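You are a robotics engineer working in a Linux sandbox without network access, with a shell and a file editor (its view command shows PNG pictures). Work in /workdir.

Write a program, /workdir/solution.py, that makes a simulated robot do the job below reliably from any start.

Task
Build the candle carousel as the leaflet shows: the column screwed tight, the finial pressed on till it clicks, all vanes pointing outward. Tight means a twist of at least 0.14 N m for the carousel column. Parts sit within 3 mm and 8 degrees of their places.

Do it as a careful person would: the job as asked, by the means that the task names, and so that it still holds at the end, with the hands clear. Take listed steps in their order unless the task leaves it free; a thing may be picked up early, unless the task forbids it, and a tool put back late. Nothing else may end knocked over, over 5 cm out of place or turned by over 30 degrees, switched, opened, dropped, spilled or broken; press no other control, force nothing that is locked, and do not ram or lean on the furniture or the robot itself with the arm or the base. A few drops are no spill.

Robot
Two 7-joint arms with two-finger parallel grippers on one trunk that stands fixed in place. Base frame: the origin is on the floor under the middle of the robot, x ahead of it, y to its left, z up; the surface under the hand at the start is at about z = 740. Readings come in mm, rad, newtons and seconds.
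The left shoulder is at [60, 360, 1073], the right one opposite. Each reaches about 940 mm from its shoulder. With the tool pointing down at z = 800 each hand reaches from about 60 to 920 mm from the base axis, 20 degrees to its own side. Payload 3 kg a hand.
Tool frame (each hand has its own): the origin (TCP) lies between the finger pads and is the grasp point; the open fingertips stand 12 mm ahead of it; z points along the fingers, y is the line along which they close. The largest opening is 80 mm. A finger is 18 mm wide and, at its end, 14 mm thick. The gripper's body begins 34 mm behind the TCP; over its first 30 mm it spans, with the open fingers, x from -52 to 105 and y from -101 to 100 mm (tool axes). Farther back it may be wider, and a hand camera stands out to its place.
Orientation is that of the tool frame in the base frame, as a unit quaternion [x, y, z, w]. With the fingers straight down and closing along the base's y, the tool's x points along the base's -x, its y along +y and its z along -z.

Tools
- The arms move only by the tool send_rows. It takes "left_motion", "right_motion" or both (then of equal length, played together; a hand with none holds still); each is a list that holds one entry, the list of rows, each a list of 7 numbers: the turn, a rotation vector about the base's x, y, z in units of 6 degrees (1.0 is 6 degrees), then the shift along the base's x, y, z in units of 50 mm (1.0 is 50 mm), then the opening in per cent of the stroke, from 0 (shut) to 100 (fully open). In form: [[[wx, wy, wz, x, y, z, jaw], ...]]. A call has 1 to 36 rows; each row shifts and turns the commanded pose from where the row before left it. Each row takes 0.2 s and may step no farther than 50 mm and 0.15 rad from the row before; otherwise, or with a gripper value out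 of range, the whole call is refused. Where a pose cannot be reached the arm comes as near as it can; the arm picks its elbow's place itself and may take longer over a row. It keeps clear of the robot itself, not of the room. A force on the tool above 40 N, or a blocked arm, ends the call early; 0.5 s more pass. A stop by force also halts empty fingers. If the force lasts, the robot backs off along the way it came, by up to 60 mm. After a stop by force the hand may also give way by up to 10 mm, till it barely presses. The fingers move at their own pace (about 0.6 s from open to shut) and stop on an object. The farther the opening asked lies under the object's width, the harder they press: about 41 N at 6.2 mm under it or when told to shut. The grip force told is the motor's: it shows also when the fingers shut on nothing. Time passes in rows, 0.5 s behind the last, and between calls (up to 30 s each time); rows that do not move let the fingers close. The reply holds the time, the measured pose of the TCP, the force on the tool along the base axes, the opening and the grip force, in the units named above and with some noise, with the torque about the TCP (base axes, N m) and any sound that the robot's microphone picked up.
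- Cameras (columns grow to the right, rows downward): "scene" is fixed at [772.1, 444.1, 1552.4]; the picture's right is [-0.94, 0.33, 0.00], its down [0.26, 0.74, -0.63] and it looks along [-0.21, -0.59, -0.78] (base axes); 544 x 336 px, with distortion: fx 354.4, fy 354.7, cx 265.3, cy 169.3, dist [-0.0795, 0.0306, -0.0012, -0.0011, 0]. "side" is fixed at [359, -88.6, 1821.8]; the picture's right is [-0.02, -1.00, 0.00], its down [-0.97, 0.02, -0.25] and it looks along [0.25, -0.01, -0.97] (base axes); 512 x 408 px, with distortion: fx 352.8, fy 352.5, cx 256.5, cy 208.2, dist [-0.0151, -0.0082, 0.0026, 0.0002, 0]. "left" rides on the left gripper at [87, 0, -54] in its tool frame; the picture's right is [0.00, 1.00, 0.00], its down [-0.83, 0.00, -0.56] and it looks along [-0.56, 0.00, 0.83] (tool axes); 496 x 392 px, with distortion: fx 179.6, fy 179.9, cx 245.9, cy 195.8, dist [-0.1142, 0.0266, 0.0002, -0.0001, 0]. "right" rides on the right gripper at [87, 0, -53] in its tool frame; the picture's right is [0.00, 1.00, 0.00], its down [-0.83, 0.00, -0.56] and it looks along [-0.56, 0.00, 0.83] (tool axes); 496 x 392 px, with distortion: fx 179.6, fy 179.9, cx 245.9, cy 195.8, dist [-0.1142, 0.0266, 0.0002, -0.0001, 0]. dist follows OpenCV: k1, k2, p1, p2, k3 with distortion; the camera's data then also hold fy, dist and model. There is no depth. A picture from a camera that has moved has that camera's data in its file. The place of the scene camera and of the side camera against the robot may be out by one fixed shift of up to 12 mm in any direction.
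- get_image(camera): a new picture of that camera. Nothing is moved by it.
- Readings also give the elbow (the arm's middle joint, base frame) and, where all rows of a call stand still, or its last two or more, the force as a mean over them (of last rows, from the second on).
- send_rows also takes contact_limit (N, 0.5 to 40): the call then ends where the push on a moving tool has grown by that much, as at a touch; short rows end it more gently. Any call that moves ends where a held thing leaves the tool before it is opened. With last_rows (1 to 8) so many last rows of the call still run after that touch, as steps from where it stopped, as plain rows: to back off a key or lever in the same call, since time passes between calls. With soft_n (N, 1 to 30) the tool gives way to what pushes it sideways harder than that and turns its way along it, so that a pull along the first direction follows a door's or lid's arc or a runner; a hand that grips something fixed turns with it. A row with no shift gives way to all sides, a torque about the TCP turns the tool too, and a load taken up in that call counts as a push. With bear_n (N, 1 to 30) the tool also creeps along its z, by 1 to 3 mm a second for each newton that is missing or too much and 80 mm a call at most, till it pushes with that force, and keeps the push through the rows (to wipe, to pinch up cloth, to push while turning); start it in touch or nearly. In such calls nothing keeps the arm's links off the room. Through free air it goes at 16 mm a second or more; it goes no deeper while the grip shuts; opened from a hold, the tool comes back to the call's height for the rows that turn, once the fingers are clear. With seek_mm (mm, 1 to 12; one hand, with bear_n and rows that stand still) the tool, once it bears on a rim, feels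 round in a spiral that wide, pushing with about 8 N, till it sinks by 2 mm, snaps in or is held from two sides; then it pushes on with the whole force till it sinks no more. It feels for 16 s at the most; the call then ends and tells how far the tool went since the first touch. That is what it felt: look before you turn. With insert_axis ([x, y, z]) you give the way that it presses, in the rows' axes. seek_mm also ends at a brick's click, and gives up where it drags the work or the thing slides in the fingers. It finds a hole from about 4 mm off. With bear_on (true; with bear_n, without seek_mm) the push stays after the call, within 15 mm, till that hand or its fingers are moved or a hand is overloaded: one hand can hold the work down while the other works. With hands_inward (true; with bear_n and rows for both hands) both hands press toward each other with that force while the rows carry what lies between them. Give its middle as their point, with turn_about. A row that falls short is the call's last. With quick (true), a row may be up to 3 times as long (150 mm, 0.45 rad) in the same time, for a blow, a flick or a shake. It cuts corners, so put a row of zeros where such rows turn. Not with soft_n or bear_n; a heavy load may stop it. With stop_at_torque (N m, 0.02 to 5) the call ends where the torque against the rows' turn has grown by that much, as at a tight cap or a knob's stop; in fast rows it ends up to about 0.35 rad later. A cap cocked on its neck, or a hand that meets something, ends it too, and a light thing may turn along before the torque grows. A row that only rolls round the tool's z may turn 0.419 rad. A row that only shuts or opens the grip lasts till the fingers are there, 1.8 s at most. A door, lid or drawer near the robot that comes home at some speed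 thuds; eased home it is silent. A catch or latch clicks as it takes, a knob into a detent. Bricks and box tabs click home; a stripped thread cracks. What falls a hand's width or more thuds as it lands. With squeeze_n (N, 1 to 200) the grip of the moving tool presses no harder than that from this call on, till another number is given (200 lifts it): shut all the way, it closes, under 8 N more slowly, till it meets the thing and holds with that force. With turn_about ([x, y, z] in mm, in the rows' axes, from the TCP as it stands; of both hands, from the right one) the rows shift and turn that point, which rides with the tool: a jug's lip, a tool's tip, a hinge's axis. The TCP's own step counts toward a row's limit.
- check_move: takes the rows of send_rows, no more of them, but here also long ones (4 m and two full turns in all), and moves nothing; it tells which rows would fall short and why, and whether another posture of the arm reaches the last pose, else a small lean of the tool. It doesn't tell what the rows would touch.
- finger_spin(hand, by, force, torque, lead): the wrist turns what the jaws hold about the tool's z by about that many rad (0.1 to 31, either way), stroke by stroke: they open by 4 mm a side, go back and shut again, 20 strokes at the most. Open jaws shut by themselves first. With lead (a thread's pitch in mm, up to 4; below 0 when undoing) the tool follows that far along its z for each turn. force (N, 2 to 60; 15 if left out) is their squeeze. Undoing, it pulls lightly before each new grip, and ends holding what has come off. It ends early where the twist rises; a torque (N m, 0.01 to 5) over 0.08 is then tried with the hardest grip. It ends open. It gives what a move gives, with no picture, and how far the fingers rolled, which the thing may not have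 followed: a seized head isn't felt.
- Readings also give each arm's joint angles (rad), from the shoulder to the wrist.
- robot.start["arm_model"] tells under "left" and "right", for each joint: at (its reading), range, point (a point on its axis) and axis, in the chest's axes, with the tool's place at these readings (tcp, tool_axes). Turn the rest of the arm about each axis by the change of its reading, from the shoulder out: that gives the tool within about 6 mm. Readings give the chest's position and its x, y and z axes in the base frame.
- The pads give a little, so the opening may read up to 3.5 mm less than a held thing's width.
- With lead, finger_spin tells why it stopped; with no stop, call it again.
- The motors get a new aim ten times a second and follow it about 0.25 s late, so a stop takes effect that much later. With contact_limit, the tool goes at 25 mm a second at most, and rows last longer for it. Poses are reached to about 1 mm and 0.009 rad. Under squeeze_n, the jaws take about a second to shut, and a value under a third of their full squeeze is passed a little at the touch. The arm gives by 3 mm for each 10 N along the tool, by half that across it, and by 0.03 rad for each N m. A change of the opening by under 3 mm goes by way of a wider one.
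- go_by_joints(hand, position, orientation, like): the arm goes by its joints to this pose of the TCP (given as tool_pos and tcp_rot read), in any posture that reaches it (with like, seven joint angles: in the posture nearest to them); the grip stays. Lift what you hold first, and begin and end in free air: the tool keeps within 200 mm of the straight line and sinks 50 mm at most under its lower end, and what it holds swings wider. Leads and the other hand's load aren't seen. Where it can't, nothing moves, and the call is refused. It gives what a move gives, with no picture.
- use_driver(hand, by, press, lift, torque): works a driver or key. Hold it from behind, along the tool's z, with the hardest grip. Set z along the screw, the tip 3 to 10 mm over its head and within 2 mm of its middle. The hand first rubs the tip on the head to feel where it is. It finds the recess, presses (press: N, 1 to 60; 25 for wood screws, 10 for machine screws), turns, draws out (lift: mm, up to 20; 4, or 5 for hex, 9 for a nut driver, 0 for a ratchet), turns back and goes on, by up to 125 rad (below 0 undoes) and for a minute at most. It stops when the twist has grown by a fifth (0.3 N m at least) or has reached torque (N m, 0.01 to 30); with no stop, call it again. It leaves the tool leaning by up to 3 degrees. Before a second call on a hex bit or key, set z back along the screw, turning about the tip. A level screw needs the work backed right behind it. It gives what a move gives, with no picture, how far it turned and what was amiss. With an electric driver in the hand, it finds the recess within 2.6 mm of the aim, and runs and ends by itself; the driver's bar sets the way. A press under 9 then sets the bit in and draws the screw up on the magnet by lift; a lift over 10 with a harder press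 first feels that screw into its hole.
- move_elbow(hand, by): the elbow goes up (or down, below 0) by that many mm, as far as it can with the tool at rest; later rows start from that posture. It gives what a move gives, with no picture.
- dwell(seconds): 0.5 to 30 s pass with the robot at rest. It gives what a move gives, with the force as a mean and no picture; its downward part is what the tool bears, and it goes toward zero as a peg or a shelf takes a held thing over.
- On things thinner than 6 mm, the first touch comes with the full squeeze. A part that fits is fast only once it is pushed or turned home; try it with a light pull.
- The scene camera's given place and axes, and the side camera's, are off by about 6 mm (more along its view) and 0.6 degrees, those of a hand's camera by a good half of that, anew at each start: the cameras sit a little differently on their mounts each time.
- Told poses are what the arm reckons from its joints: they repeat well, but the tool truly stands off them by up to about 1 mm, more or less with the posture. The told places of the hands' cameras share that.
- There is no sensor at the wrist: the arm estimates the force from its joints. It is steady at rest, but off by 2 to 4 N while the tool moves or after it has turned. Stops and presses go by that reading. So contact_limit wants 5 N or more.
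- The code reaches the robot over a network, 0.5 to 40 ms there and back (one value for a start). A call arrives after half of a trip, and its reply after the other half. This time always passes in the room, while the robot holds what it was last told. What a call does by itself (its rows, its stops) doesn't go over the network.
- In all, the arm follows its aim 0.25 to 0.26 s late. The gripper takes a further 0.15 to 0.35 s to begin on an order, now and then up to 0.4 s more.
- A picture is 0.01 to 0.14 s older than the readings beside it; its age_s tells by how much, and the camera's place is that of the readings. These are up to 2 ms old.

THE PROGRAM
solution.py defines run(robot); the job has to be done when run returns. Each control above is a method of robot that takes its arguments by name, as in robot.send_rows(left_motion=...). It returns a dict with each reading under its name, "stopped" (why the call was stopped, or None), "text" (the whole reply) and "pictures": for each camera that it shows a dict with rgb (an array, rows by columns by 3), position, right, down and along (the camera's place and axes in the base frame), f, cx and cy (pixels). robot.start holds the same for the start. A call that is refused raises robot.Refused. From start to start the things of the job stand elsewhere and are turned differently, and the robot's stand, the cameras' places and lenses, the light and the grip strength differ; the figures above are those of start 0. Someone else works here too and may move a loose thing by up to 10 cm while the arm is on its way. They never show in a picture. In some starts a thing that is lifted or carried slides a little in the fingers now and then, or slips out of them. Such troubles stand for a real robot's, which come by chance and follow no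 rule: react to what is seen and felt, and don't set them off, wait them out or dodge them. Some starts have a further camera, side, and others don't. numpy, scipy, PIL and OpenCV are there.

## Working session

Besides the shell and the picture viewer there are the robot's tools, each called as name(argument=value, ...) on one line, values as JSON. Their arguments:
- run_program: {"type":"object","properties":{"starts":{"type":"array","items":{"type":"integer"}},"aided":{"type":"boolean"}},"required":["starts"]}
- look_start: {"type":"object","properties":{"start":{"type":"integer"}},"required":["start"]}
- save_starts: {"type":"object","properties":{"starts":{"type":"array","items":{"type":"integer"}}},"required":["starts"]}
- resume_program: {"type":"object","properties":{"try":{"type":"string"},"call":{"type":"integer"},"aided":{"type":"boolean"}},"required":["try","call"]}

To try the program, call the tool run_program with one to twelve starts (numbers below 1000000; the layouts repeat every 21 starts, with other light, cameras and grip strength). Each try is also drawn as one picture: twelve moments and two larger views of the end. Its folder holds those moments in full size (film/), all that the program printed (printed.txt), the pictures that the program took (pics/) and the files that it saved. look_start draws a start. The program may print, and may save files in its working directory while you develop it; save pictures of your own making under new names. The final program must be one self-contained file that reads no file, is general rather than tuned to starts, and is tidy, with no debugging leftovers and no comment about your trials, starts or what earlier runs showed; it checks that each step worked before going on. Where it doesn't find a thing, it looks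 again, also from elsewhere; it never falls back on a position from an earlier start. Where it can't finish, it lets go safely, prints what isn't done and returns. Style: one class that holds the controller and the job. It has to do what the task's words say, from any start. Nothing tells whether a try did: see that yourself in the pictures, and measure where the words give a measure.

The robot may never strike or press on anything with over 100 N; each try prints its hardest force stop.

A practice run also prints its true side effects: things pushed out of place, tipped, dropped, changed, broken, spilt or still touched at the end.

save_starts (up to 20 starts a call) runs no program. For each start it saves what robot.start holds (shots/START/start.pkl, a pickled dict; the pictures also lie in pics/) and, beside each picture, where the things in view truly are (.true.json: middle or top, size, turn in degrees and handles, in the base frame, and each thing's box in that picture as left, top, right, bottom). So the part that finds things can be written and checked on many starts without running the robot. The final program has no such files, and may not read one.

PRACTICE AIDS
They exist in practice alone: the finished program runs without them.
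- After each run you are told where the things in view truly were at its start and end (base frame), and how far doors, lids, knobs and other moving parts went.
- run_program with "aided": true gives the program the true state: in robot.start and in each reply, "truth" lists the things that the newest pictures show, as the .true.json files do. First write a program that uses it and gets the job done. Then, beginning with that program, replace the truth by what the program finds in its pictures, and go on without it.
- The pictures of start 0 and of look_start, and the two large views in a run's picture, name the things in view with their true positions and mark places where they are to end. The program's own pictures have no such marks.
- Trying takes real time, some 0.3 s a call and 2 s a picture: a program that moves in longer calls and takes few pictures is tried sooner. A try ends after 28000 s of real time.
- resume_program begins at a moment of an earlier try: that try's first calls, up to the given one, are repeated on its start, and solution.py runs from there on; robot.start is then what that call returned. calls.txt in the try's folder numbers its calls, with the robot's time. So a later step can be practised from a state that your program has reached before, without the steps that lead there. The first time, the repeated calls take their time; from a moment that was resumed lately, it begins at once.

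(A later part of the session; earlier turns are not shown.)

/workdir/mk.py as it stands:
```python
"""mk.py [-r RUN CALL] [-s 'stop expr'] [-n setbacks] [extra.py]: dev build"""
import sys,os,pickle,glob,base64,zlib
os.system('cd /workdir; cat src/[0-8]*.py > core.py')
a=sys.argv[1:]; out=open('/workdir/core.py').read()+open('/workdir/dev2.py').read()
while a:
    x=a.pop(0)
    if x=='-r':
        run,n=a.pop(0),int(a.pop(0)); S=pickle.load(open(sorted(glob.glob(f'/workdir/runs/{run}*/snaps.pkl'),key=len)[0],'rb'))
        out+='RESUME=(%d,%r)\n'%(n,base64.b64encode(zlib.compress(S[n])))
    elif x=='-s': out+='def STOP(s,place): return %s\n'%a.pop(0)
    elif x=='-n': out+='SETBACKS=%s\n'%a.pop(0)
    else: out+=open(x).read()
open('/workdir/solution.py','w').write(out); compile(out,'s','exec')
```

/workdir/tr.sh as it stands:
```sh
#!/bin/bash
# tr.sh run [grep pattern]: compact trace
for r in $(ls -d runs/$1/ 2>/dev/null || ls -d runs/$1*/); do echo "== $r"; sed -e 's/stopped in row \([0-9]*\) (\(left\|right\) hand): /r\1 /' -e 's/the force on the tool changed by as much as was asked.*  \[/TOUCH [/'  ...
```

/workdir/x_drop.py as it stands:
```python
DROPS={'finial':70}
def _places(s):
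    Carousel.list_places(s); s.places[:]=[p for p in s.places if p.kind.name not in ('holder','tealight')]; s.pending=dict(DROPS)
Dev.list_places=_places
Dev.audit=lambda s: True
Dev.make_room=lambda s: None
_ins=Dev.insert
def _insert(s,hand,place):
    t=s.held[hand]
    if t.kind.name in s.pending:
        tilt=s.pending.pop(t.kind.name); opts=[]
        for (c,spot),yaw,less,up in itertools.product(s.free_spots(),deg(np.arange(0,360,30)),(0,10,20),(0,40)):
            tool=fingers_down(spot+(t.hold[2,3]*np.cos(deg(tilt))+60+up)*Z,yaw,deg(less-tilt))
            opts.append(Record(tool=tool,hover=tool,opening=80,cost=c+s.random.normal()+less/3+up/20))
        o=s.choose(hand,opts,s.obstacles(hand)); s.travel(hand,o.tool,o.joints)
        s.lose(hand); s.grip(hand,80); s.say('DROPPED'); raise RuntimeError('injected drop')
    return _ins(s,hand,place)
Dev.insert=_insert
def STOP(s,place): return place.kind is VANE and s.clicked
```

run_program(starts=[1,5,9,14,16], aided=true)

```text
start 1: the program crashed; ended at 0 s after 0 calls; force stops 0; side effects: none; picture: runs/026_start1/film.png
truly, at the start (base frame, mm): carousel base middle [637.0, -150.0, 758.0], turned -90.0 degrees; tealight holder middle [598.0, 0.0, 746.0], turned -124.0 degrees; tall tealight middle [552.0, 130.0, 749.0], turned 86.0 degrees; tealight holder middle [472.0, 63.0, 746.0], turned 93.0 degrees; tall tealight middle [759.0, 16.0, 749.0], turned -71.0 degrees; tealight holder middle [687.0, 88.0, 746.0], turned -15.0 degrees; tall tealight middle [758.0, 158.0, 749.0], turned -46.0 degrees; vane hub middle [398.0, -229.0, 762.0], turned -73.0 degrees; blue vane middle [774.0, -543.0, 751.0], turned 40.0 degrees; blue vane middle [771.0, -257.0, 751.0], turned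 178.0 degrees; blue vane middle [774.0, -192.0, 751.0], turned 39.0 degrees; blue vane middle [664.0, -546.0, 751.0], turned 113.0 degrees; blue vane middle [536.0, -304.0, 751.0], turned 150.0 degrees; blue vane middle [610.0, -430.0, 751.0], turned 106.0 degrees; carousel column middle [485.0, -523.0, 811.0], turned -116.0 degrees; red finial middle [597.0, -581.0, 758.0], turned -80.0 degrees
truly, at the end (base frame, mm): carousel base middle [637.0, -150.0, 758.0], turned -90.0 degrees; tealight holder middle [598.0, 0.0, 746.0], turned -124.0 degrees; tall tealight middle [552.0, 130.0, 749.0], turned 86.0 degrees; tealight holder middle [472.0, 63.0, 746.0], turned 93.0 degrees; tall tealight middle [759.0, 16.0, 749.0], turned -71.0 degrees; tealight holder middle [687.0, 88.0, 746.0], turned -15.0 degrees; tall tealight middle [758.0, 158.0, 749.0], turned -46.0 degrees; vane hub middle [398.0, -229.0, 762.0], turned -73.0 degrees; blue vane middle [774.0, -543.0, 751.0], turned 40.0 degrees; blue vane middle [771.0, -257.0, 751.0], turned 178.0 degrees; blue vane middle [774.0, -192.0, 751.0], turned 39.0 degrees; blue vane middle [664.0, -546.0, 751.0], turned 113.0 degrees; blue vane middle [536.0, -304.0, 751.0], turned 150.0 degrees; blue vane middle [610.0, -430.0, 751.0], turned 106.0 degrees; carousel column middle [485.0, -523.0, 811.0], turned -116.0 degrees; red finial middle [597.0, -581.0, 758.0], turned -80.0 degrees
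Traceback (most recent call last):
  File "solution.py", line 2052, in <module>
    for _n in 'draw_near survey make_room mount search find_carousel take put_down set_aside pass_on insert screw regrip index_hub confirm audit'.split(): _trace(_n)
                                                                                                                                                           ~~~~~~^^^^
  File "solution.py", line 2037, in _trace
    inner=getattr(Dev,name)
AttributeError: type object 'Dev' has no attribute 'draw_near'

start 5: the program crashed; ended at 0 s after 0 calls; force stops 0; side effects: none; picture: runs/026_start5/film.png
truly, at the start (base frame, mm): carousel base middle [640.0, -269.0, 758.0], turned -91.0 degrees; tealight holder middle [783.0, -128.0, 746.0], turned 114.0 degrees; tall tealight middle [766.0, 22.0, 749.0], turned -90.0 degrees; tealight holder middle [629.0, -63.0, 746.0], turned -68.0 degrees; tall tealight middle [442.0, -227.0, 749.0], turned -108.0 degrees; tealight holder middle [710.0, -96.0, 746.0], turned 172.0 degrees; tall tealight middle [607.0, 55.0, 749.0], turned 47.0 degrees; vane hub middle [520.0, -88.0, 762.0], turned 153.0 degrees; blue vane middle [524.0, -495.0, 751.0], turned 57.0 degrees; blue vane middle [873.0, -587.0, 751.0], turned -134.0 degrees; blue vane middle [776.0, -335.0, 751.0], turned 57.0 degrees; blue vane middle [644.0, -504.0, 766.0], turned -38.0 degrees; blue vane middle [569.0, -609.0, 751.0], turned -170.0 degrees; blue vane middle [662.0, -643.0, 751.0], turned 136.0 degrees; carousel column middle [543.0, -677.0, 811.0], turned -109.0 degrees; red finial middle [531.0, -391.0, 758.0], turned -9.0 degrees
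truly, at the end (base frame, mm): carousel base middle [640.0, -269.0, 758.0], turned -91.0 degrees; tealight holder middle [783.0, -128.0, 746.0], turned 114.0 degrees; tall tealight middle [766.0, 22.0, 749.0], turned -90.0 degrees; tealight holder middle [629.0, -63.0, 746.0], turned -68.0 degrees; tall tealight middle [442.0, -227.0, 749.0], turned -108.0 degrees; tealight holder middle [710.0, -96.0, 746.0], turned 172.0 degrees; tall tealight middle [607.0, 55.0, 749.0], turned 47.0 degrees; vane hub middle [520.0, -88.0, 762.0], turned 153.0 degrees; blue vane middle [524.0, -495.0, 751.0], turned 57.0 degrees; blue vane middle [873.0, -587.0, 751.0], turned -134.0 degrees; blue vane middle [776.0, -335.0, 751.0], turned 57.0 degrees; blue vane middle [644.0, -504.0, 766.0], turned -38.0 degrees; blue vane middle [569.0, -609.0, 751.0], turned -170.0 degrees; blue vane middle [662.0, -643.0, 751.0], turned 136.0 degrees; carousel column middle [543.0, -677.0, 811.0], turned -109.0 degrees; red finial middle [531.0, -391.0, 758.0], turned -9.0 degrees
Traceback (most recent call last):
  File "solution.py", line 2052, in <module>
    for _n in 'draw_near survey make_room mount search find_carousel take put_down set_aside pass_on insert screw regrip index_hub confirm audit'.split(): _trace(_n)
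                                                                                                                                                           ~~~~~~^^^^
  File "solution.py", line 2037, in _trace
    inner=getattr(Dev,name)
AttributeError: type object 'Dev' has no attribute 'draw_near'

start 9: the program crashed; ended at 0 s after 0 calls; force stops 0; side effects: none; picture: runs/026_start9/film.png
truly, at the start (base frame, mm): carousel base middle [587.0, -150.0, 758.0], turned -90.0 degrees; tealight holder middle [516.0, 151.0, 746.0], turned 170.0 degrees; tall tealight middle [725.0, 16.0, 749.0], turned -137.0 degrees; tealight holder middle [396.0, -148.0, 746.0], turned -141.0 degrees; tall tealight middle [551.0, -12.0, 749.0], turned 133.0 degrees; tealight holder middle [479.0, -13.0, 746.0], turned 161.0 degrees; tall tealight middle [634.0, -4.0, 749.0], turned 5.0 degrees; vane hub middle [392.0, -380.0, 762.0], turned -130.0 degrees; blue vane middle [394.0, -242.0, 751.0], turned -176.0 degrees; blue vane middle [604.0, -286.0, 751.0], turned 169.0 degrees; blue vane middle [530.0, -407.0, 751.0], turned -50.0 degrees; blue vane middle [539.0, -532.0, 751.0], turned -171.0 degrees; blue vane middle [628.0, -551.0, 751.0], turned 132.0 degrees; blue vane middle [832.0, -458.0, 751.0], turned -12.0 degrees; carousel column middle [440.0, -521.0, 811.0], turned -28.0 degrees; red finial middle [716.0, -177.0, 758.0], turned 107.0 degrees
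truly, at the end (base frame, mm): carousel base middle [587.0, -150.0, 758.0], turned -90.0 degrees; tealight holder middle [516.0, 151.0, 746.0], turned 170.0 degrees; tall tealight middle [725.0, 16.0, 749.0], turned -137.0 degrees; tealight holder middle [396.0, -148.0, 746.0], turned -141.0 degrees; tall tealight middle [551.0, -12.0, 749.0], turned 133.0 degrees; tealight holder middle [479.0, -13.0, 746.0], turned 161.0 degrees; tall tealight middle [634.0, -4.0, 749.0], turned 5.0 degrees; vane hub middle [392.0, -380.0, 762.0], turned -130.0 degrees; blue vane middle [394.0, -242.0, 751.0], turned -176.0 degrees; blue vane middle [604.0, -286.0, 751.0], turned 169.0 degrees; blue vane middle [530.0, -407.0, 751.0], turned -50.0 degrees; blue vane middle [539.0, -532.0, 751.0], turned -171.0 degrees; blue vane middle [628.0, -551.0, 751.0], turned 132.0 degrees; blue vane middle [832.0, -458.0, 751.0], turned -12.0 degrees; carousel column middle [440.0, -521.0, 811.0], turned -28.0 degrees; red finial middle [716.0, -177.0, 758.0], turned 107.0 degrees
Traceback (most recent call last):
  File "solution.py", line 2052, in <module>
    for _n in 'draw_near survey make_room mount search find_carousel take put_down set_aside pass_on insert screw regrip index_hub confirm audit'.split(): _trace(_n)
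                                                                                                                                                           ~~~~~~^^^^
  File "solution.py", line 2037, in _trace
    inner=getattr(Dev,name)
AttributeError: type object 'Dev' has no attribute 'draw_near'

start 14: the program crashed; ended at 0 s after 0 calls; force stops 0; side effects: none; picture: runs/026_start14/film.png
truly, at the start (base frame, mm): carousel base middle [509.0, -170.0, 758.0], turned -8.0 degrees; tealight holder middle [795.0, 123.0, 746.0], turned -146.0 degrees; tall tealight middle [633.0, -18.0, 749.0], turned 99.0 degrees; tealight holder middle [445.0, 39.0, 746.0], turned -27.0 degrees; tall tealight middle [521.0, 14.0, 749.0], turned 66.0 degrees; tealight holder middle [585.0, 93.0, 746.0], turned 30.0 degrees; tall tealight middle [712.0, -114.0, 749.0], turned -88.0 degrees; vane hub middle [534.0, -392.0, 762.0], turned -87.0 degrees; blue vane middle [321.0, -464.0, 751.0], turned -171.0 degrees; blue vane middle [758.0, -217.0, 751.0], turned -95.0 degrees; blue vane middle [683.0, -236.0, 751.0], turned -107.0 degrees; blue vane middle [424.0, -571.0, 751.0], turned -32.0 degrees; blue vane middle [631.0, -635.0, 751.0], turned -140.0 degrees; blue vane middle [554.0, -502.0, 751.0], turned 73.0 degrees; carousel column middle [413.0, -373.0, 811.0], turned 17.0 degrees; red finial middle [729.0, -621.0, 758.0], turned 103.0 degrees
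truly, at the end (base frame, mm): carousel base middle [509.0, -170.0, 758.0], turned -8.0 degrees; tealight holder middle [795.0, 123.0, 746.0], turned -146.0 degrees; tall tealight middle [633.0, -18.0, 749.0], turned 99.0 degrees; tealight holder middle [445.0, 39.0, 746.0], turned -27.0 degrees; tall tealight middle [521.0, 14.0, 749.0], turned 66.0 degrees; tealight holder middle [585.0, 93.0, 746.0], turned 30.0 degrees; tall tealight middle [712.0, -114.0, 749.0], turned -88.0 degrees; vane hub middle [534.0, -392.0, 762.0], turned -87.0 degrees; blue vane middle [321.0, -464.0, 751.0], turned -171.0 degrees; blue vane middle [758.0, -217.0, 751.0], turned -95.0 degrees; blue vane middle [683.0, -236.0, 751.0], turned -107.0 degrees; blue vane middle [424.0, -571.0, 751.0], turned -32.0 degrees; blue vane middle [631.0, -635.0, 751.0], turned -140.0 degrees; blue vane middle [554.0, -502.0, 751.0], turned 73.0 degrees; carousel column middle [413.0, -373.0, 811.0], turned 17.0 degrees; red finial middle [729.0, -621.0, 758.0], turned 103.0 degrees
Traceback (most recent call last):
  File "solution.py", line 2052, in <module>
    for _n in 'draw_near survey make_room mount search find_carousel take put_down set_aside pass_on insert screw regrip index_hub confirm audit'.split(): _trace(_n)
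                                                                                                                                                           ~~~~~~^^^^
  File "solution.py", line 2037, in _trace
    inner=getattr(Dev,name)
AttributeError: type object 'Dev' has no attribute 'draw_near'

start 16: the program crashed; ended at 0 s after 0 calls; force stops 0; side effects: none; picture: runs/026_start16/film.png
truly, at the start (base frame, mm): carousel base middle [648.0, -134.0, 758.0], turned -88.0 degrees; tealight holder middle [693.0, 151.0, 746.0], turned 4.0 degrees; tall tealight middle [582.0, 93.0, 749.0], turned 50.0 degrees; tealight holder middle [569.0, 202.0, 746.0], turned 25.0 degrees; tall tealight middle [552.0, 23.0, 749.0], turned 47.0 degrees; tealight holder middle [702.0, 9.0, 746.0], turned 95.0 degrees; tall tealight middle [785.0, -16.0, 749.0], turned -146.0 degrees; vane hub middle [461.0, -342.0, 762.0], turned -92.0 degrees; blue vane middle [855.0, -429.0, 751.0], turned -110.0 degrees; blue vane middle [670.0, -263.0, 751.0], turned -8.0 degrees; blue vane middle [450.0, -128.0, 751.0], turned -171.0 degrees; blue vane middle [369.0, -442.0, 751.0], turned 165.0 degrees; blue vane middle [854.0, -533.0, 751.0], turned -74.0 degrees; blue vane middle [554.0, -545.0, 751.0], turned -151.0 degrees; carousel column middle [568.0, -319.0, 811.0], turned -37.0 degrees; red finial middle [691.0, -603.0, 758.0], turned 72.0 degrees
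truly, at the end (base frame, mm): carousel base middle [648.0, -134.0, 758.0], turned -88.0 degrees; tealight holder middle [693.0, 151.0, 746.0], turned 4.0 degrees; tall tealight middle [582.0, 93.0, 749.0], turned 50.0 degrees; tealight holder middle [569.0, 202.0, 746.0], turned 25.0 degrees; tall tealight middle [552.0, 23.0, 749.0], turned 47.0 degrees; tealight holder middle [702.0, 9.0, 746.0], turned 95.0 degrees; tall tealight middle [785.0, -16.0, 749.0], turned -146.0 degrees; vane hub middle [461.0, -342.0, 762.0], turned -92.0 degrees; blue vane middle [855.0, -429.0, 751.0], turned -110.0 degrees; blue vane middle [670.0, -263.0, 751.0], turned -8.0 degrees; blue vane middle [450.0, -128.0, 751.0], turned -171.0 degrees; blue vane middle [369.0, -442.0, 751.0], turned 165.0 degrees; blue vane middle [854.0, -533.0, 751.0], turned -74.0 degrees; blue vane middle [554.0, -545.0, 751.0], turned -151.0 degrees; carousel column middle [568.0, -319.0, 811.0], turned -37.0 degrees; red finial middle [691.0, -603.0, 758.0], turned 72.0 degrees
Traceback (most recent call last):
  File "solution.py", line 2052, in <module>
    for _n in 'draw_near survey make_room mount search find_carousel take put_down set_aside pass_on insert screw regrip index_hub confirm audit'.split(): _trace(_n)
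                                                                                                                                                           ~~~~~~^^^^
  File "solution.py", line 2037, in _trace
    inner=getattr(Dev,name)
AttributeError: type object 'Dev' has no attribute 'draw_near'
```

```bash
cd /workdir && sed -i "s/'draw_near survey/'survey/" dev2.py && echo "import subprocess; subprocess.run(['python3','-c','import solution'],cwd='/workdir',check=True); print('imports ok')" >> mk.py && python3 mk.py -n 8 x_drop.py
```

```text
imports ok
```

run_program(starts=[1,5,9,14,16], aided=true)

```text
start 1: the program ran to its end; ended at 333 s after 258 calls; force stops 0; side effects: none; picture: runs/027_start1/film.png
truly, at the start (base frame, mm): carousel base middle [637.0, -150.0, 758.0], turned -90.0 degrees; tealight holder middle [598.0, 0.0, 746.0], turned -124.0 degrees; tall tealight middle [552.0, 130.0, 749.0], turned 86.0 degrees; tealight holder middle [472.0, 63.0, 746.0], turned 93.0 degrees; tall tealight middle [759.0, 16.0, 749.0], turned -71.0 degrees; tealight holder middle [687.0, 88.0, 746.0], turned -15.0 degrees; tall tealight middle [758.0, 158.0, 749.0], turned -46.0 degrees; vane hub middle [398.0, -229.0, 762.0], turned -73.0 degrees; blue vane middle [774.0, -543.0, 751.0], turned 40.0 degrees; blue vane middle [771.0, -257.0, 751.0], turned 178.0 degrees; blue vane middle [774.0, -192.0, 751.0], turned 39.0 degrees; blue vane middle [664.0, -546.0, 751.0], turned 113.0 degrees; blue vane middle [536.0, -304.0, 751.0], turned 150.0 degrees; blue vane middle [610.0, -430.0, 751.0], turned 106.0 degrees; carousel column middle [485.0, -523.0, 811.0], turned -116.0 degrees; red finial middle [597.0, -581.0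, 758.0], turned -80.0 degrees
truly, at the end (base frame, mm): carousel base middle [637.0, -151.0, 758.0], turned -95.0 degrees; tealight holder middle [598.0, 0.0, 746.0], turned -124.0 degrees; tall tealight middle [552.0, 130.0, 749.0], turned 86.0 degrees; tealight holder middle [472.0, 63.0, 746.0], turned 93.0 degrees; tall tealight middle [759.0, 16.0, 749.0], turned -71.0 degrees; tealight holder middle [687.0, 88.0, 746.0], turned -15.0 degrees; tall tealight middle [758.0, 158.0, 749.0], turned -46.0 degrees; vane hub middle [636.0, -151.0, 903.0], turned -94.0 degrees; blue vane middle [774.0, -543.0, 751.0], turned 40.0 degrees; blue vane middle [771.0, -257.0, 751.0], turned 178.0 degrees; blue vane middle [774.0, -192.0, 751.0], turned 39.0 degrees; blue vane middle [664.0, -546.0, 751.0], turned 113.0 degrees; blue vane middle [536.0, -304.0, 751.0], turned 150.0 degrees; blue vane middle [610.0, -430.0, 751.0], turned 106.0 degrees; carousel column middle [637.0, -151.0, 835.0], turned -121.0 degrees; red finial middle [636.0, -151.0, 936.0], turned 79.0 degrees
stopped as planned

start 5: the program ran to its end; ended at 347 s after 276 calls; force stops 0; side effects: none; picture: runs/027_start5/film.png
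truly, at the start (base frame, mm): carousel base middle [640.0, -269.0, 758.0], turned -91.0 degrees; tealight holder middle [783.0, -128.0, 746.0], turned 114.0 degrees; tall tealight middle [766.0, 22.0, 749.0], turned -90.0 degrees; tealight holder middle [629.0, -63.0, 746.0], turned -68.0 degrees; tall tealight middle [442.0, -227.0, 749.0], turned -108.0 degrees; tealight holder middle [710.0, -96.0, 746.0], turned 172.0 degrees; tall tealight middle [607.0, 55.0, 749.0], turned 47.0 degrees; vane hub middle [520.0, -88.0, 762.0], turned 153.0 degrees; blue vane middle [524.0, -495.0, 751.0], turned 57.0 degrees; blue vane middle [873.0, -587.0, 751.0], turned -134.0 degrees; blue vane middle [776.0, -335.0, 751.0], turned 57.0 degrees; blue vane middle [644.0, -504.0, 766.0], turned -38.0 degrees; blue vane middle [569.0, -609.0, 751.0], turned -170.0 degrees; blue vane middle [662.0, -643.0, 751.0], turned 136.0 degrees; carousel column middle [543.0, -677.0, 811.0], turned -109.0 degrees; red finial middle [531.0, -391.0, 758.0], turned -9.0 degrees
truly, at the end (base frame, mm): carousel base middle [639.0, -268.0, 758.0], turned -92.0 degrees; tealight holder middle [783.0, -128.0, 746.0], turned 114.0 degrees; tall tealight middle [766.0, 22.0, 749.0], turned -90.0 degrees; tealight holder middle [629.0, -63.0, 746.0], turned -68.0 degrees; tall tealight middle [442.0, -227.0, 749.0], turned -108.0 degrees; tealight holder middle [710.0, -96.0, 746.0], turned 172.0 degrees; tall tealight middle [607.0, 55.0, 749.0], turned 47.0 degrees; vane hub middle [640.0, -268.0, 903.0], turned 149.0 degrees; blue vane middle [524.0, -495.0, 751.0], turned 57.0 degrees; blue vane middle [873.0, -587.0, 751.0], turned -134.0 degrees; blue vane middle [776.0, -335.0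, 751.0], turned 57.0 degrees; blue vane middle [644.0, -504.0, 766.0], turned -38.0 degrees; blue vane middle [569.0, -609.0, 751.0], turned -170.0 degrees; blue vane middle [662.0, -643.0, 751.0], turned 136.0 degrees; carousel column middle [639.0, -268.0, 835.0], turned -110.0 degrees; red finial middle [640.0, -268.0, 936.0], turned -147.0 degrees
stopped as planned

start 9: the program ran to its end; ended at 364 s after 282 calls; force stops 0; side effects: none; picture: runs/027_start9/film.png
truly, at the start (base frame, mm): carousel base middle [587.0, -150.0, 758.0], turned -90.0 degrees; tealight holder middle [516.0, 151.0, 746.0], turned 170.0 degrees; tall tealight middle [725.0, 16.0, 749.0], turned -137.0 degrees; tealight holder middle [396.0, -148.0, 746.0], turned -141.0 degrees; tall tealight middle [551.0, -12.0, 749.0], turned 133.0 degrees; tealight holder middle [479.0, -13.0, 746.0], turned 161.0 degrees; tall tealight middle [634.0, -4.0, 749.0], turned 5.0 degrees; vane hub middle [392.0, -380.0, 762.0], turned -130.0 degrees; blue vane middle [394.0, -242.0, 751.0], turned -176.0 degrees; blue vane middle [604.0, -286.0, 751.0], turned 169.0 degrees; blue vane middle [530.0, -407.0, 751.0], turned -50.0 degrees; blue vane middle [539.0, -532.0, 751.0], turned -171.0 degrees; blue vane middle [628.0, -551.0, 751.0], turned 132.0 degrees; blue vane middle [832.0, -458.0, 751.0], turned -12.0 degrees; carousel column middle [440.0, -521.0, 811.0], turned -28.0 degrees; red finial middle [716.0, -177.0, 758.0], turned 107.0 degrees
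truly, at the end (base frame, mm): carousel base middle [586.0, -150.0, 758.0], turned -93.0 degrees; tealight holder middle [516.0, 151.0, 746.0], turned 170.0 degrees; tall tealight middle [725.0, 16.0, 749.0], turned -137.0 degrees; tealight holder middle [396.0, -148.0, 746.0], turned -141.0 degrees; tall tealight middle [551.0, -12.0, 749.0], turned 133.0 degrees; tealight holder middle [479.0, -13.0, 746.0], turned 161.0 degrees; tall tealight middle [634.0, -4.0, 749.0], turned 5.0 degrees; vane hub middle [586.0, -150.0, 903.0], turned -154.0 degrees; blue vane middle [394.0, -242.0, 751.0], turned -176.0 degrees; blue vane middle [604.0, -286.0, 751.0], turned 169.0 degrees; blue vane middle [530.0, -407.0, 751.0], turned -50.0 degrees; blue vane middle [539.0, -532.0, 751.0], turned -171.0 degrees; blue vane middle [628.0, -551.0, 751.0], turned 132.0 degrees; blue vane middle [832.0, -458.0, 751.0], turned -12.0 degrees; carousel column middle [586.0, -150.0, 835.0], turned -26.0 degrees; red finial middle [586.0, -150.0, 936.0], turned 131.0 degrees
stopped as planned

start 14: the program ran to its end; ended at 348 s after 278 calls; force stops 0; side effects: none; picture: runs/027_start14/film.png
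truly, at the start (base frame, mm): carousel base middle [509.0, -170.0, 758.0], turned -8.0 degrees; tealight holder middle [795.0, 123.0, 746.0], turned -146.0 degrees; tall tealight middle [633.0, -18.0, 749.0], turned 99.0 degrees; tealight holder middle [445.0, 39.0, 746.0], turned -27.0 degrees; tall tealight middle [521.0, 14.0, 749.0], turned 66.0 degrees; tealight holder middle [585.0, 93.0, 746.0], turned 30.0 degrees; tall tealight middle [712.0, -114.0, 749.0], turned -88.0 degrees; vane hub middle [534.0, -392.0, 762.0], turned -87.0 degrees; blue vane middle [321.0, -464.0, 751.0], turned -171.0 degrees; blue vane middle [758.0, -217.0, 751.0], turned -95.0 degrees; blue vane middle [683.0, -236.0, 751.0], turned -107.0 degrees; blue vane middle [424.0, -571.0, 751.0], turned -32.0 degrees; blue vane middle [631.0, -635.0, 751.0], turned -140.0 degrees; blue vane middle [554.0, -502.0, 751.0], turned 73.0 degrees; carousel column middle [413.0, -373.0, 811.0], turned 17.0 degrees; red finial middle [729.0, -621.0, 758.0], turned 103.0 degrees
truly, at the end (base frame, mm): carousel base middle [507.0, -168.0, 758.0], turned -23.0 degrees; tealight holder middle [795.0, 123.0, 746.0], turned -146.0 degrees; tall tealight middle [633.0, -18.0, 749.0], turned 99.0 degrees; tealight holder middle [445.0, 39.0, 746.0], turned -27.0 degrees; tall tealight middle [521.0, 14.0, 749.0], turned 66.0 degrees; tealight holder middle [585.0, 93.0, 746.0], turned 30.0 degrees; tall tealight middle [712.0, -114.0, 749.0], turned -88.0 degrees; vane hub middle [507.0, -168.0, 903.0], turned -83.0 degrees; blue vane middle [321.0, -464.0, 751.0], turned -171.0 degrees; blue vane middle [758.0, -217.0, 751.0], turned -95.0 degrees; blue vane middle [683.0, -236.0, 751.0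], turned -107.0 degrees; blue vane middle [424.0, -571.0, 751.0], turned -32.0 degrees; blue vane middle [631.0, -635.0, 751.0], turned -140.0 degrees; blue vane middle [554.0, -502.0, 751.0], turned 73.0 degrees; carousel column middle [507.0, -168.0, 835.0], turned 3.0 degrees; red finial middle [507.0, -168.0, 936.0], turned -27.0 degrees
stopped as planned

start 16: the program ran to its end; ended at 439 s after 303 calls; force stops 0; side effects: none; picture: runs/027_start16/film.png
truly, at the start (base frame, mm): carousel base middle [648.0, -134.0, 758.0], turned -88.0 degrees; tealight holder middle [693.0, 151.0, 746.0], turned 4.0 degrees; tall tealight middle [582.0, 93.0, 749.0], turned 50.0 degrees; tealight holder middle [569.0, 202.0, 746.0], turned 25.0 degrees; tall tealight middle [552.0, 23.0, 749.0], turned 47.0 degrees; tealight holder middle [702.0, 9.0, 746.0], turned 95.0 degrees; tall tealight middle [785.0, -16.0, 749.0], turned -146.0 degrees; vane hub middle [461.0, -342.0, 762.0], turned -92.0 degrees; blue vane middle [855.0, -429.0, 751.0], turned -110.0 degrees; blue vane middle [670.0, -263.0, 751.0], turned -8.0 degrees; blue vane middle [450.0, -128.0, 751.0], turned -171.0 degrees; blue vane middle [369.0, -442.0, 751.0], turned 165.0 degrees; blue vane middle [854.0, -533.0, 751.0], turned -74.0 degrees; blue vane middle [554.0, -545.0, 751.0], turned -151.0 degrees; carousel column middle [568.0, -319.0, 811.0], turned -37.0 degrees; red finial middle [691.0, -603.0, 758.0], turned 72.0 degrees
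truly, at the end (base frame, mm): carousel base middle [647.0, -134.0, 758.0], turned -88.0 degrees; tealight holder middle [693.0, 151.0, 746.0], turned 4.0 degrees; tall tealight middle [582.0, 93.0, 749.0], turned 50.0 degrees; tealight holder middle [569.0, 202.0, 746.0], turned 25.0 degrees; tall tealight middle [552.0, 23.0, 749.0], turned 47.0 degrees; tealight holder middle [702.0, 9.0, 746.0], turned 95.0 degrees; tall tealight middle [785.0, -16.0, 749.0], turned -146.0 degrees; vane hub middle [647.0, -134.0, 903.0], turned -28.0 degrees; blue vane middle [855.0, -429.0, 751.0], turned -110.0 degrees; blue vane middle [670.0, -263.0, 751.0], turned -8.0 degrees; blue vane middle [450.0, -128.0, 751.0], turned -171.0 degrees; blue vane middle [369.0, -442.0, 751.0], turned 165.0 degrees; blue vane middle [854.0, -533.0, 751.0], turned -74.0 degrees; blue vane middle [554.0, -545.0, 751.0], turned -151.0 degrees; carousel column middle [647.0, -134.0, 835.0], turned -37.0 degrees; red finial middle [647.0, -134.0, 936.0], turned -83.0 degrees
stopped as planned
```

```bash
cd /workdir; for s in 1 5 9 14 16; do echo == $s; ./tr.sh 027_start$s . 150 | awk '/DROPPED/{p=1} p{print}' | grep -v "locate\|get_image" ; done
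```

```text
== 1
 195 242 DROPPED
 195 242 SETBACK injected drop
 197 244 mount finial
 197 244 search finial[460 170 755]
 203 258 -> finial[450 130 751] 2 0.88 err [0.6 -0.7 0.7] tilt 90/90
 203 258 take left finial[450 130 751] ('side', 2.0, 1, 33)5.9
 212 280 pass_on left top
 215 288 hold left 0.80 op 19.0 off [-0.3 -0. -0.9] [0. -0. -0.] err [-0.2 -0. -0.1] tilt 68/68
 215 288 take right finial[463 163 874] ('top', 0.0, 1, -32)3.9
 236 313 insert right finial
 244 320 hold right 0.30 op 19.4 off [-0.1 -0. -2.8] [0. -0.4 -0. ] err [0.3 0.2 0.1] tilt 0/6
 250 326 settled [-0.4 -0.1 0.4]
 251 328 ! send_rows snap [635.3 -152.5 941.5] F [-0.5, 0.8, 15.2]
 251 328 pressed False short [0.1 -0.5 8.1] z 917.1 F [-0.5, 0.8, 15.2]
 252 328 hold right 0.65 op 19.2 off [-0.2 -0. -3.4] [0. -0.4 -0. ] err [0.5 1. 0.1] tilt 1/2
 252 328 confirm right finial
 258 333 mount vane
 258 333 end, wall 417
== 5
 205 256 DROPPED
 205 256 SETBACK injected drop
 207 258 mount finial
 207 258 search finial[530 80 755]
 213 270 -> finial[535 18 751] 2 0.84 err [-0.4 -0.3 0.7] tilt 90/90
 213 270 take left finial[535 18 751] ('side', 2.0, 1, 33)5.5
 222 287 pass_on left top
 225 294 hold left 0.89 op 18.8 off [0.3 -0. -0. ] [0. 0.1 -0. ] err [-0. 0.2 0.5] tilt 68/68
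 225 294 take right finial[528 73 839] ('top', 0.0, 1, 32)3.9
 239 308 MISSED finial 5 0.51/0.39 moved [0. 0. 0.] err [-0.1 -4.1 2.1] tilt 66/68
 257 328 insert right finial
 265 336 hold right 0.38 op 19.4 off [1. 0. -1.1] [0. -0.3 0. ] err [-0.1 0.1 1.6] tilt 0/4
 268 340 settled [0. 0.1 -0.7]
 269 342 ! send_rows snap [641.1 -268.1 942. ] F [-1.0, 1.2, 17.5]
 269 342 pressed False short [1.2 0.2 8.9] z 918.6 F [-1.0, 1.2, 17.5]
 270 342 hold right 0.22 op 19.4 off [1. 0. -1.1] [-0. -0.3 0. ] err [0.4 0.1 2.1] tilt 1/1
 270 342 confirm right finial
 276 347 mount vane
 276 347 end, wall 415
== 9
 224 268 DROPPED
 224 268 SETBACK injected drop
 226 270 mount finial
 226 270 search finial[411 79 757]
 233 289 -> finial[350 65 751] 2 0.85 err [0.2 -1.4 0.7] tilt 90/90
 233 289 take left finial[350 65 751] ('side', 2.0, 1, 33)5.9
 242 312 pass_on left top
 245 319 hold left 0.62 op 19.1 off [-0.4 0. -0.5] [-0. -0. 0.] err [0. -1. -0.5] tilt 68/68
 245 319 take right finial[408 73 840] ('top', 0.0, 1, 32)3.9
 262 345 insert right finial
 270 352 hold right 0.44 op 19.6 off [-0.1 0. -1.2] [-0. -0.8 0. ] err [0.4 -0.1 1.3] tilt 0/4
 275 358 settled [-0.4 0.1 -0.2]
 276 360 ! send_rows r8 the force on the tool changed by as much as was asked; the snap [588.7 -151.1 942.8] F [0.1, 2.2, -0.5]
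 276 360 pressed True short [0.4 0.1 10.5] z 919.9 F [0.1, 2.2, -0.5]
 277 360 hold right 0.21 op 19.3 off [-0.1 0. -1.2] [0. -0.8 0. ] err [1.2 -0.2 2.4] tilt 1/1
 277 360 confirm right finial
 282 364 mount vane
 282 364 end, wall 438
== 14
 204 238 DROPPED
 204 238 SETBACK injected drop
 206 240 mount finial
 206 240 search finial[410 139 755]
 214 256 -> finial[423 105 750] 2 T 0.87 err [0.4 -0.8 -0.4] tilt 90/90
 214 256 take left finial[423 105 750] ('side', 2.0, 1, 33)6.4
 227 283 pass_on left top
 230 291 hold left 0.74 op 19.1 off [0.4 -0. 0.7] [0. 0.1 -0. ] err [0.4 0. -0.7] tilt 68/68
 230 291 take right finial[482 134 874] ('top', 0.0, 1, -32)3.9
 242 306 MISSED finial 4 0.52/0.48 moved [0. 0. 0.] err [2.2 0.1 1. ] tilt 68/68
 260 330 insert right finial
 268 337 hold right 0.18 op 19.6 off [0.8 -0. -1.6] [0. -0.1 -0. ] err [0.3 0.9 3.1] tilt 0/7
 271 341 settled [-0.3 0.3 0.2]
 272 343 ! send_rows r8 the force on the tool changed by as much as was asked; the snap [506.9 -170.6 941.9] F [0.9, 0.6, 0.9]
 272 343 pressed True short [0.4 -0.6 8.9] z 919.1 F [0.9, 0.6, 0.9]
 273 343 hold right 0.62 op 19.5 off [0.7 0. -3. ] [0. -0.1 -0. ] err [0.7 1.6 0.4] tilt 1/1
 273 343 confirm right finial
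 278 348 mount vane
 278 348 end, wall 440
== 16
 212 265 DROPPED
 212 265 SETBACK injected drop
 214 267 mount finial
 214 267 search finial[461 161 755]
 220 279 -> finial[484 197 751] 2 0.92 err [0.2 -0.7 0.7] tilt 90/90
 220 279 set_aside finial[484 197 751]
 220 279 take left finial[484 197 751] ('side', 2.0, -1, 33)10.3
 230 303 put_down left
 237 318 SETBACK a finial had to be laid elsewhere first
 237 318 survey
 253 344 finial[449 156 758] 0.64 vane[450 -127 751] 0.81 vane[856 -429 751] 0.68 vane[369 -442 751] 0.78 vane[554 -544 751] 0.74 vane[670 -263 751] 0
 253 344 mount finial
 253 344 search finial[449 156 758]
 258 364 -> finial[447 153 751] 2 0.92 err [-0.4 0. 0.7] tilt 90/90
 259 378 take right finial[447 153 751] ('side', 2.0, 1, 33)6.4
 270 395 pass_on right top
 273 403 hold right 0.78 op 19.1 off [0.1 0. -0.7] [-0. 0.1 0. ] err [0.4 -0.3 -0.1] tilt 68/68
 273 403 take left finial[462 98 839] ('top', 0.0, 1, -32)3.2
 289 424 insert left finial
 294 429 hold left 0.60 op 19.5 off [-1.8 -0. -2.3] [0. 0.6 -0. ] err [-1.4 -1.4 -0.7] tilt 0/3
 297 433 settled [-0.1 -0.3 -0.9]
 298 435 ! send_rows snap [647.7 -134.3 941.2] F [-3.8, 1.5, 9.1]
 298 435 pressed False short [1. -0.1 6.9] z 916.4 F [-3.8, 1.5, 9.1]
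 299 435 hold left 0.67 op 19.5 off [-1.7 -0. -2. ] [0. 0.6 -0. ] err [-0.7 -1.9 -0.8] tilt 0/2
 299 435 confirm left finial
 303 439 mount vane
 303 439 end, wall 533
```

```bash
cd /workdir && rm -rf bak/src_ctx9 && cp -r src bak/src_ctx9 && cat src/05_math* src/07_optics*
```

```text
def unit(v):
    v = np.asarray(v, float)
    return v / np.maximum(np.linalg.norm(v, axis=-1, keepdims=True), 1e-12)


def norm(v):
    return np.linalg.norm(v, axis=-1)


def wrap(angle, period=2 * np.pi):
    return (angle + period / 2) % period - period / 2


def turn(vector):
    """The pose that only turns, by a rotation vector."""
    pose = np.eye(4)
    pose[:3, :3] = cv2.Rodrigues(np.asarray(vector, float))[0]
    return pose


def shift(*vector):
    """The pose that only shifts."""
    pose = np.eye(4)
    pose[:3, 3] = np.ravel(vector)
    return pose


def frame(origin, z, y):
    """The pose at origin with the given z axis and its y axis as near to y as may be."""
    z = unit(z)
    x = unit(np.cross(y, z))
    pose = shift(origin)
    pose[:3, :3] = np.c_[x, np.cross(z, x), z]
    return pose


def apply(pose, points):
    return np.asarray(points, float) @ pose[:3, :3].T + pose[:3, 3]


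def difference(start, end):
    """The shift and the rotation vector, in the base axes, that lead from start to end."""
    return end[:3, 3] - start[:3, 3], Rotation.from_matrix(end[:3, :3] @ start[:3, :3].T).as_rotvec()


def fingers_down(point, yaw=0.0, pitch=0.0):
    """A tool pose with the camera looking towards yaw; pitch swings the fingers the same way."""
    return shift(point) @ turn(Z * yaw) @ turn(Y * (np.pi - pitch))


def heading(vector):
    return np.arctan2(vector[1], vector[0])


def bearing(yaw):
    return np.array([np.cos(yaw), np.sin(yaw), 0.0])


def viewpoint(place, distance, yaw, elevation):
    """The tool pose whose camera looks at a place from that far away."""
    tool = fingers_down(np.zeros(3), yaw, deg(55.75) - elevation)
    return shift(place - apply(tool @ CAMERA_MOUNT, distance * Z)) @ tool


def likeliest(misses):
    """The offset at which a hole is most likely met, given the offsets at which it wasn't."""
    grid = np.moveaxis(np.mgrid[-4:4.1:0.25, -4:4.1:0.25], 0, -1)
    chance = (1 + norm(grid / [1.6, 1.1]) ** 2) ** -2
    for miss in misses:
        chance *= 1 - 0.8 * np.exp(-norm((grid - miss) / [1.2, 0.9]) ** 4)
    return grid.reshape(-1, 2)[np.argmax(cv2.GaussianBlur(chance, (0, 0), 3))]


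def in_work_area(points):
    """Whether points lie where this job's parts may be; farther left stand things that belong to other work."""
    return (np.abs(points[..., 0] - 630) < 400) & (points[..., 1] < 330)


def without(things, *some):
    return [thing for thing in things if all(thing is not one for one in some)]


# ---------------------------------------------------------------------- optics

def project(view, points):
    """The pixels of points in the base frame; what the lens can't show goes far outside."""
    local = (points - view.pose[:3, 3]) @ view.pose[:3, :3]
    depth = np.maximum(local[..., 2], 1.0)
    x, y = local[..., 0] / depth, local[..., 1] / depth
    k1, k2, p1, p2, k3 = view.dist
    r2 = np.minimum(x * x + y * y, 6.0)
    radial = 1 + r2 * (k1 + r2 * (k2 + r2 * k3))
    return np.stack([x * radial + 2 * p1 * x * y + p2 * (r2 + 2 * x * x),
                     y * radial + 2 * p2 * x * y + p1 * (r2 + 2 * y * y)], -1) * view.focal + view.centre


def onto_level(view, pixels, height):
    """Where the rays through the pixels meet a level plane."""
    lens = np.array([[view.focal[0], 0, view.centre[0]], [0, view.focal[1], view.centre[1]], [0, 0, 1]])
    flat = cv2.undistortPoints(np.float32(pixels)[:, None], lens, np.array(view.dist))[:, 0]
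    rays = np.c_[flat, np.ones(len(flat))] @ view.pose[:3, :3].T
    return view.pose[:3, 3] + rays * ((height - view.pose[2, 3]) / np.minimum(rays[:, 2:], -1e-3))


def sample(image, pixels, outside=0.0, method=cv2.INTER_LINEAR):
    flat = np.float32(np.clip(pixels, -99, 9999)).reshape(-1, 2)
    padded = np.resize(flat, (len(flat) // 1000 + 1, 1000, 2))
    values = cv2.remap(image, padded, None, method, borderValue=(outside,) * 3)
    return values.reshape(-1, *image.shape[2:])[:len(flat)].reshape(*pixels.shape[:-1], *image.shape[2:])


def ramp(value, low, high):
    return np.clip((value - low) / (high - low), 0, 1).astype(np.float32)


def tints(rgb):
    """How far each pixel has each colour, judged against the grey of the table."""
    log = np.log(cv2.GaussianBlur(rgb, (0, 0), 0.6) + 0.025)
    chroma = log[..., :2] - log[..., 1:]
    some = chroma[:320:4, ::4].reshape(-1, 2)
    grey = np.array([0.1, 0.09])
    for tolerance in (0.25, 0.15, 0.08, 0.08):
        grey = np.median(np.vstack([grey, some[norm(some - grey) < tolerance]]), axis=0)
    a, b = np.moveaxis(chroma - grey, -1, 0)
    light = log.mean(2)
    neutral = 1 - ramp(np.hypot(a, b), 0.12, 0.2)
    weight = neutral * (np.arange(len(rgb)) < 320)[:, None]
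    for _ in range(3):
        total, count = (cv2.GaussianBlur(cv2.resize(layer, None, fx=0.125, fy=0.125, interpolation=cv2.INTER_AREA), (0, 0), 6)
                        for layer in (weight * light, weight))
        glow = light - cv2.resize(total / (count + 1e-9), light.shape[::-1])
        weight = weight * (1.02 - ramp(np.abs(glow), 0.1, 0.25))
    return {"blue": ramp(0.15 * ramp(-glow, 0.4, 1.0) - b, 0.08, 0.28), "red": ramp(a - 2 * np.abs(b), 0.1, 0.35),
            "pale": ramp(b, 0.09, 0.2) * ramp(b - 1.2 * a, -0.05, 0.05) * ramp(a, -0.05, 0.02),
            "brown": ramp(np.minimum(a, 1.5 * b), 0.06, 0.16) * ramp(1.6 * a - b, -0.05, 0.1),
            "white": neutral * ramp(glow, 0.06, 0.22), "table": neutral * ramp(glow, -1.2, -0.8),
            "light": 4 * light - 3 * ramp(np.hypot(a, b), 0.4, 0.6)}


def screened(eye, points, part, grow):
    """Which points a convex solid hides from the eye; all in the solid's frame."""
    rays = points - eye
    nearest = np.clip(rays @ (part.middle - eye) / np.sum(rays * rays, 1), 0, 1)
    hidden = norm(eye + nearest[:, None] * rays - part.middle) < part.radius + grow
    if hidden.any():
        height = part.planes[:, :3] @ eye + part.planes[:, 3] - grow
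        slope = rays[hidden] @ part.planes[:, :3].T
        crossing = -height / np.where(np.abs(slope) < 1e-9, 1e-9, slope)
        enter, leave = np.where(slope < 0, crossing, 0).max(1), np.where(slope >= 0, crossing, 1).min(1)
        hidden[hidden] = np.maximum(enter, 0) < np.minimum(leave, 1)
    return hidden


def strongest_edges(view, edges, reach, tint):
    """Search along the normals: the offset of the best edge, and its contrast."""
    pixels, normals, outline = edges.pixels, edges.normals, edges.outline
    steps = np.arange(-reach - 2, reach + 2.01, 0.25)
    path = pixels[:, None] + steps[:, None] * normals[:, None]
    sideways = (normals[:, ::-1] * [-1, 1])[:, None]
    profile = sum(sample(view.rgb, path + k * sideways, method=cv2.INTER_CUBIC) for k in (-1, 0, 1)) / 3
    slope = norm(profile[:, 6:] - profile[:, :-6])
    colour = sample(view.tints[tint], path)
    fading = np.where(outline[:, None], ramp(colour[:, :-16] - colour[:, 16:], 0, 1), 0)
    rows = np.arange(len(pixels))
    best = np.argmax(slope[:, 5:-5] * (0.2 + fading), 1) + 5
    light, middle, around = np.abs(profile) ** GAMMA, best, np.arange(-5, 6)
    for _ in range(2):
        taps = np.clip(np.round(middle), 5, slope.shape[1] - 6).astype(int)[:, None] + around
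        window = norm(light[rows[:, None], taps + 6] - light[rows[:, None], taps])
        window = np.maximum(window - 0.4 * window.max(1, keepdims=True), 0)
        middle = taps[:, 5] + window @ around / (window.sum(1) + 1e-9)
    return steps[3] + 0.25 * middle, slope[rows, best] / (profile.mean((1, 2)) + 0.05)
```

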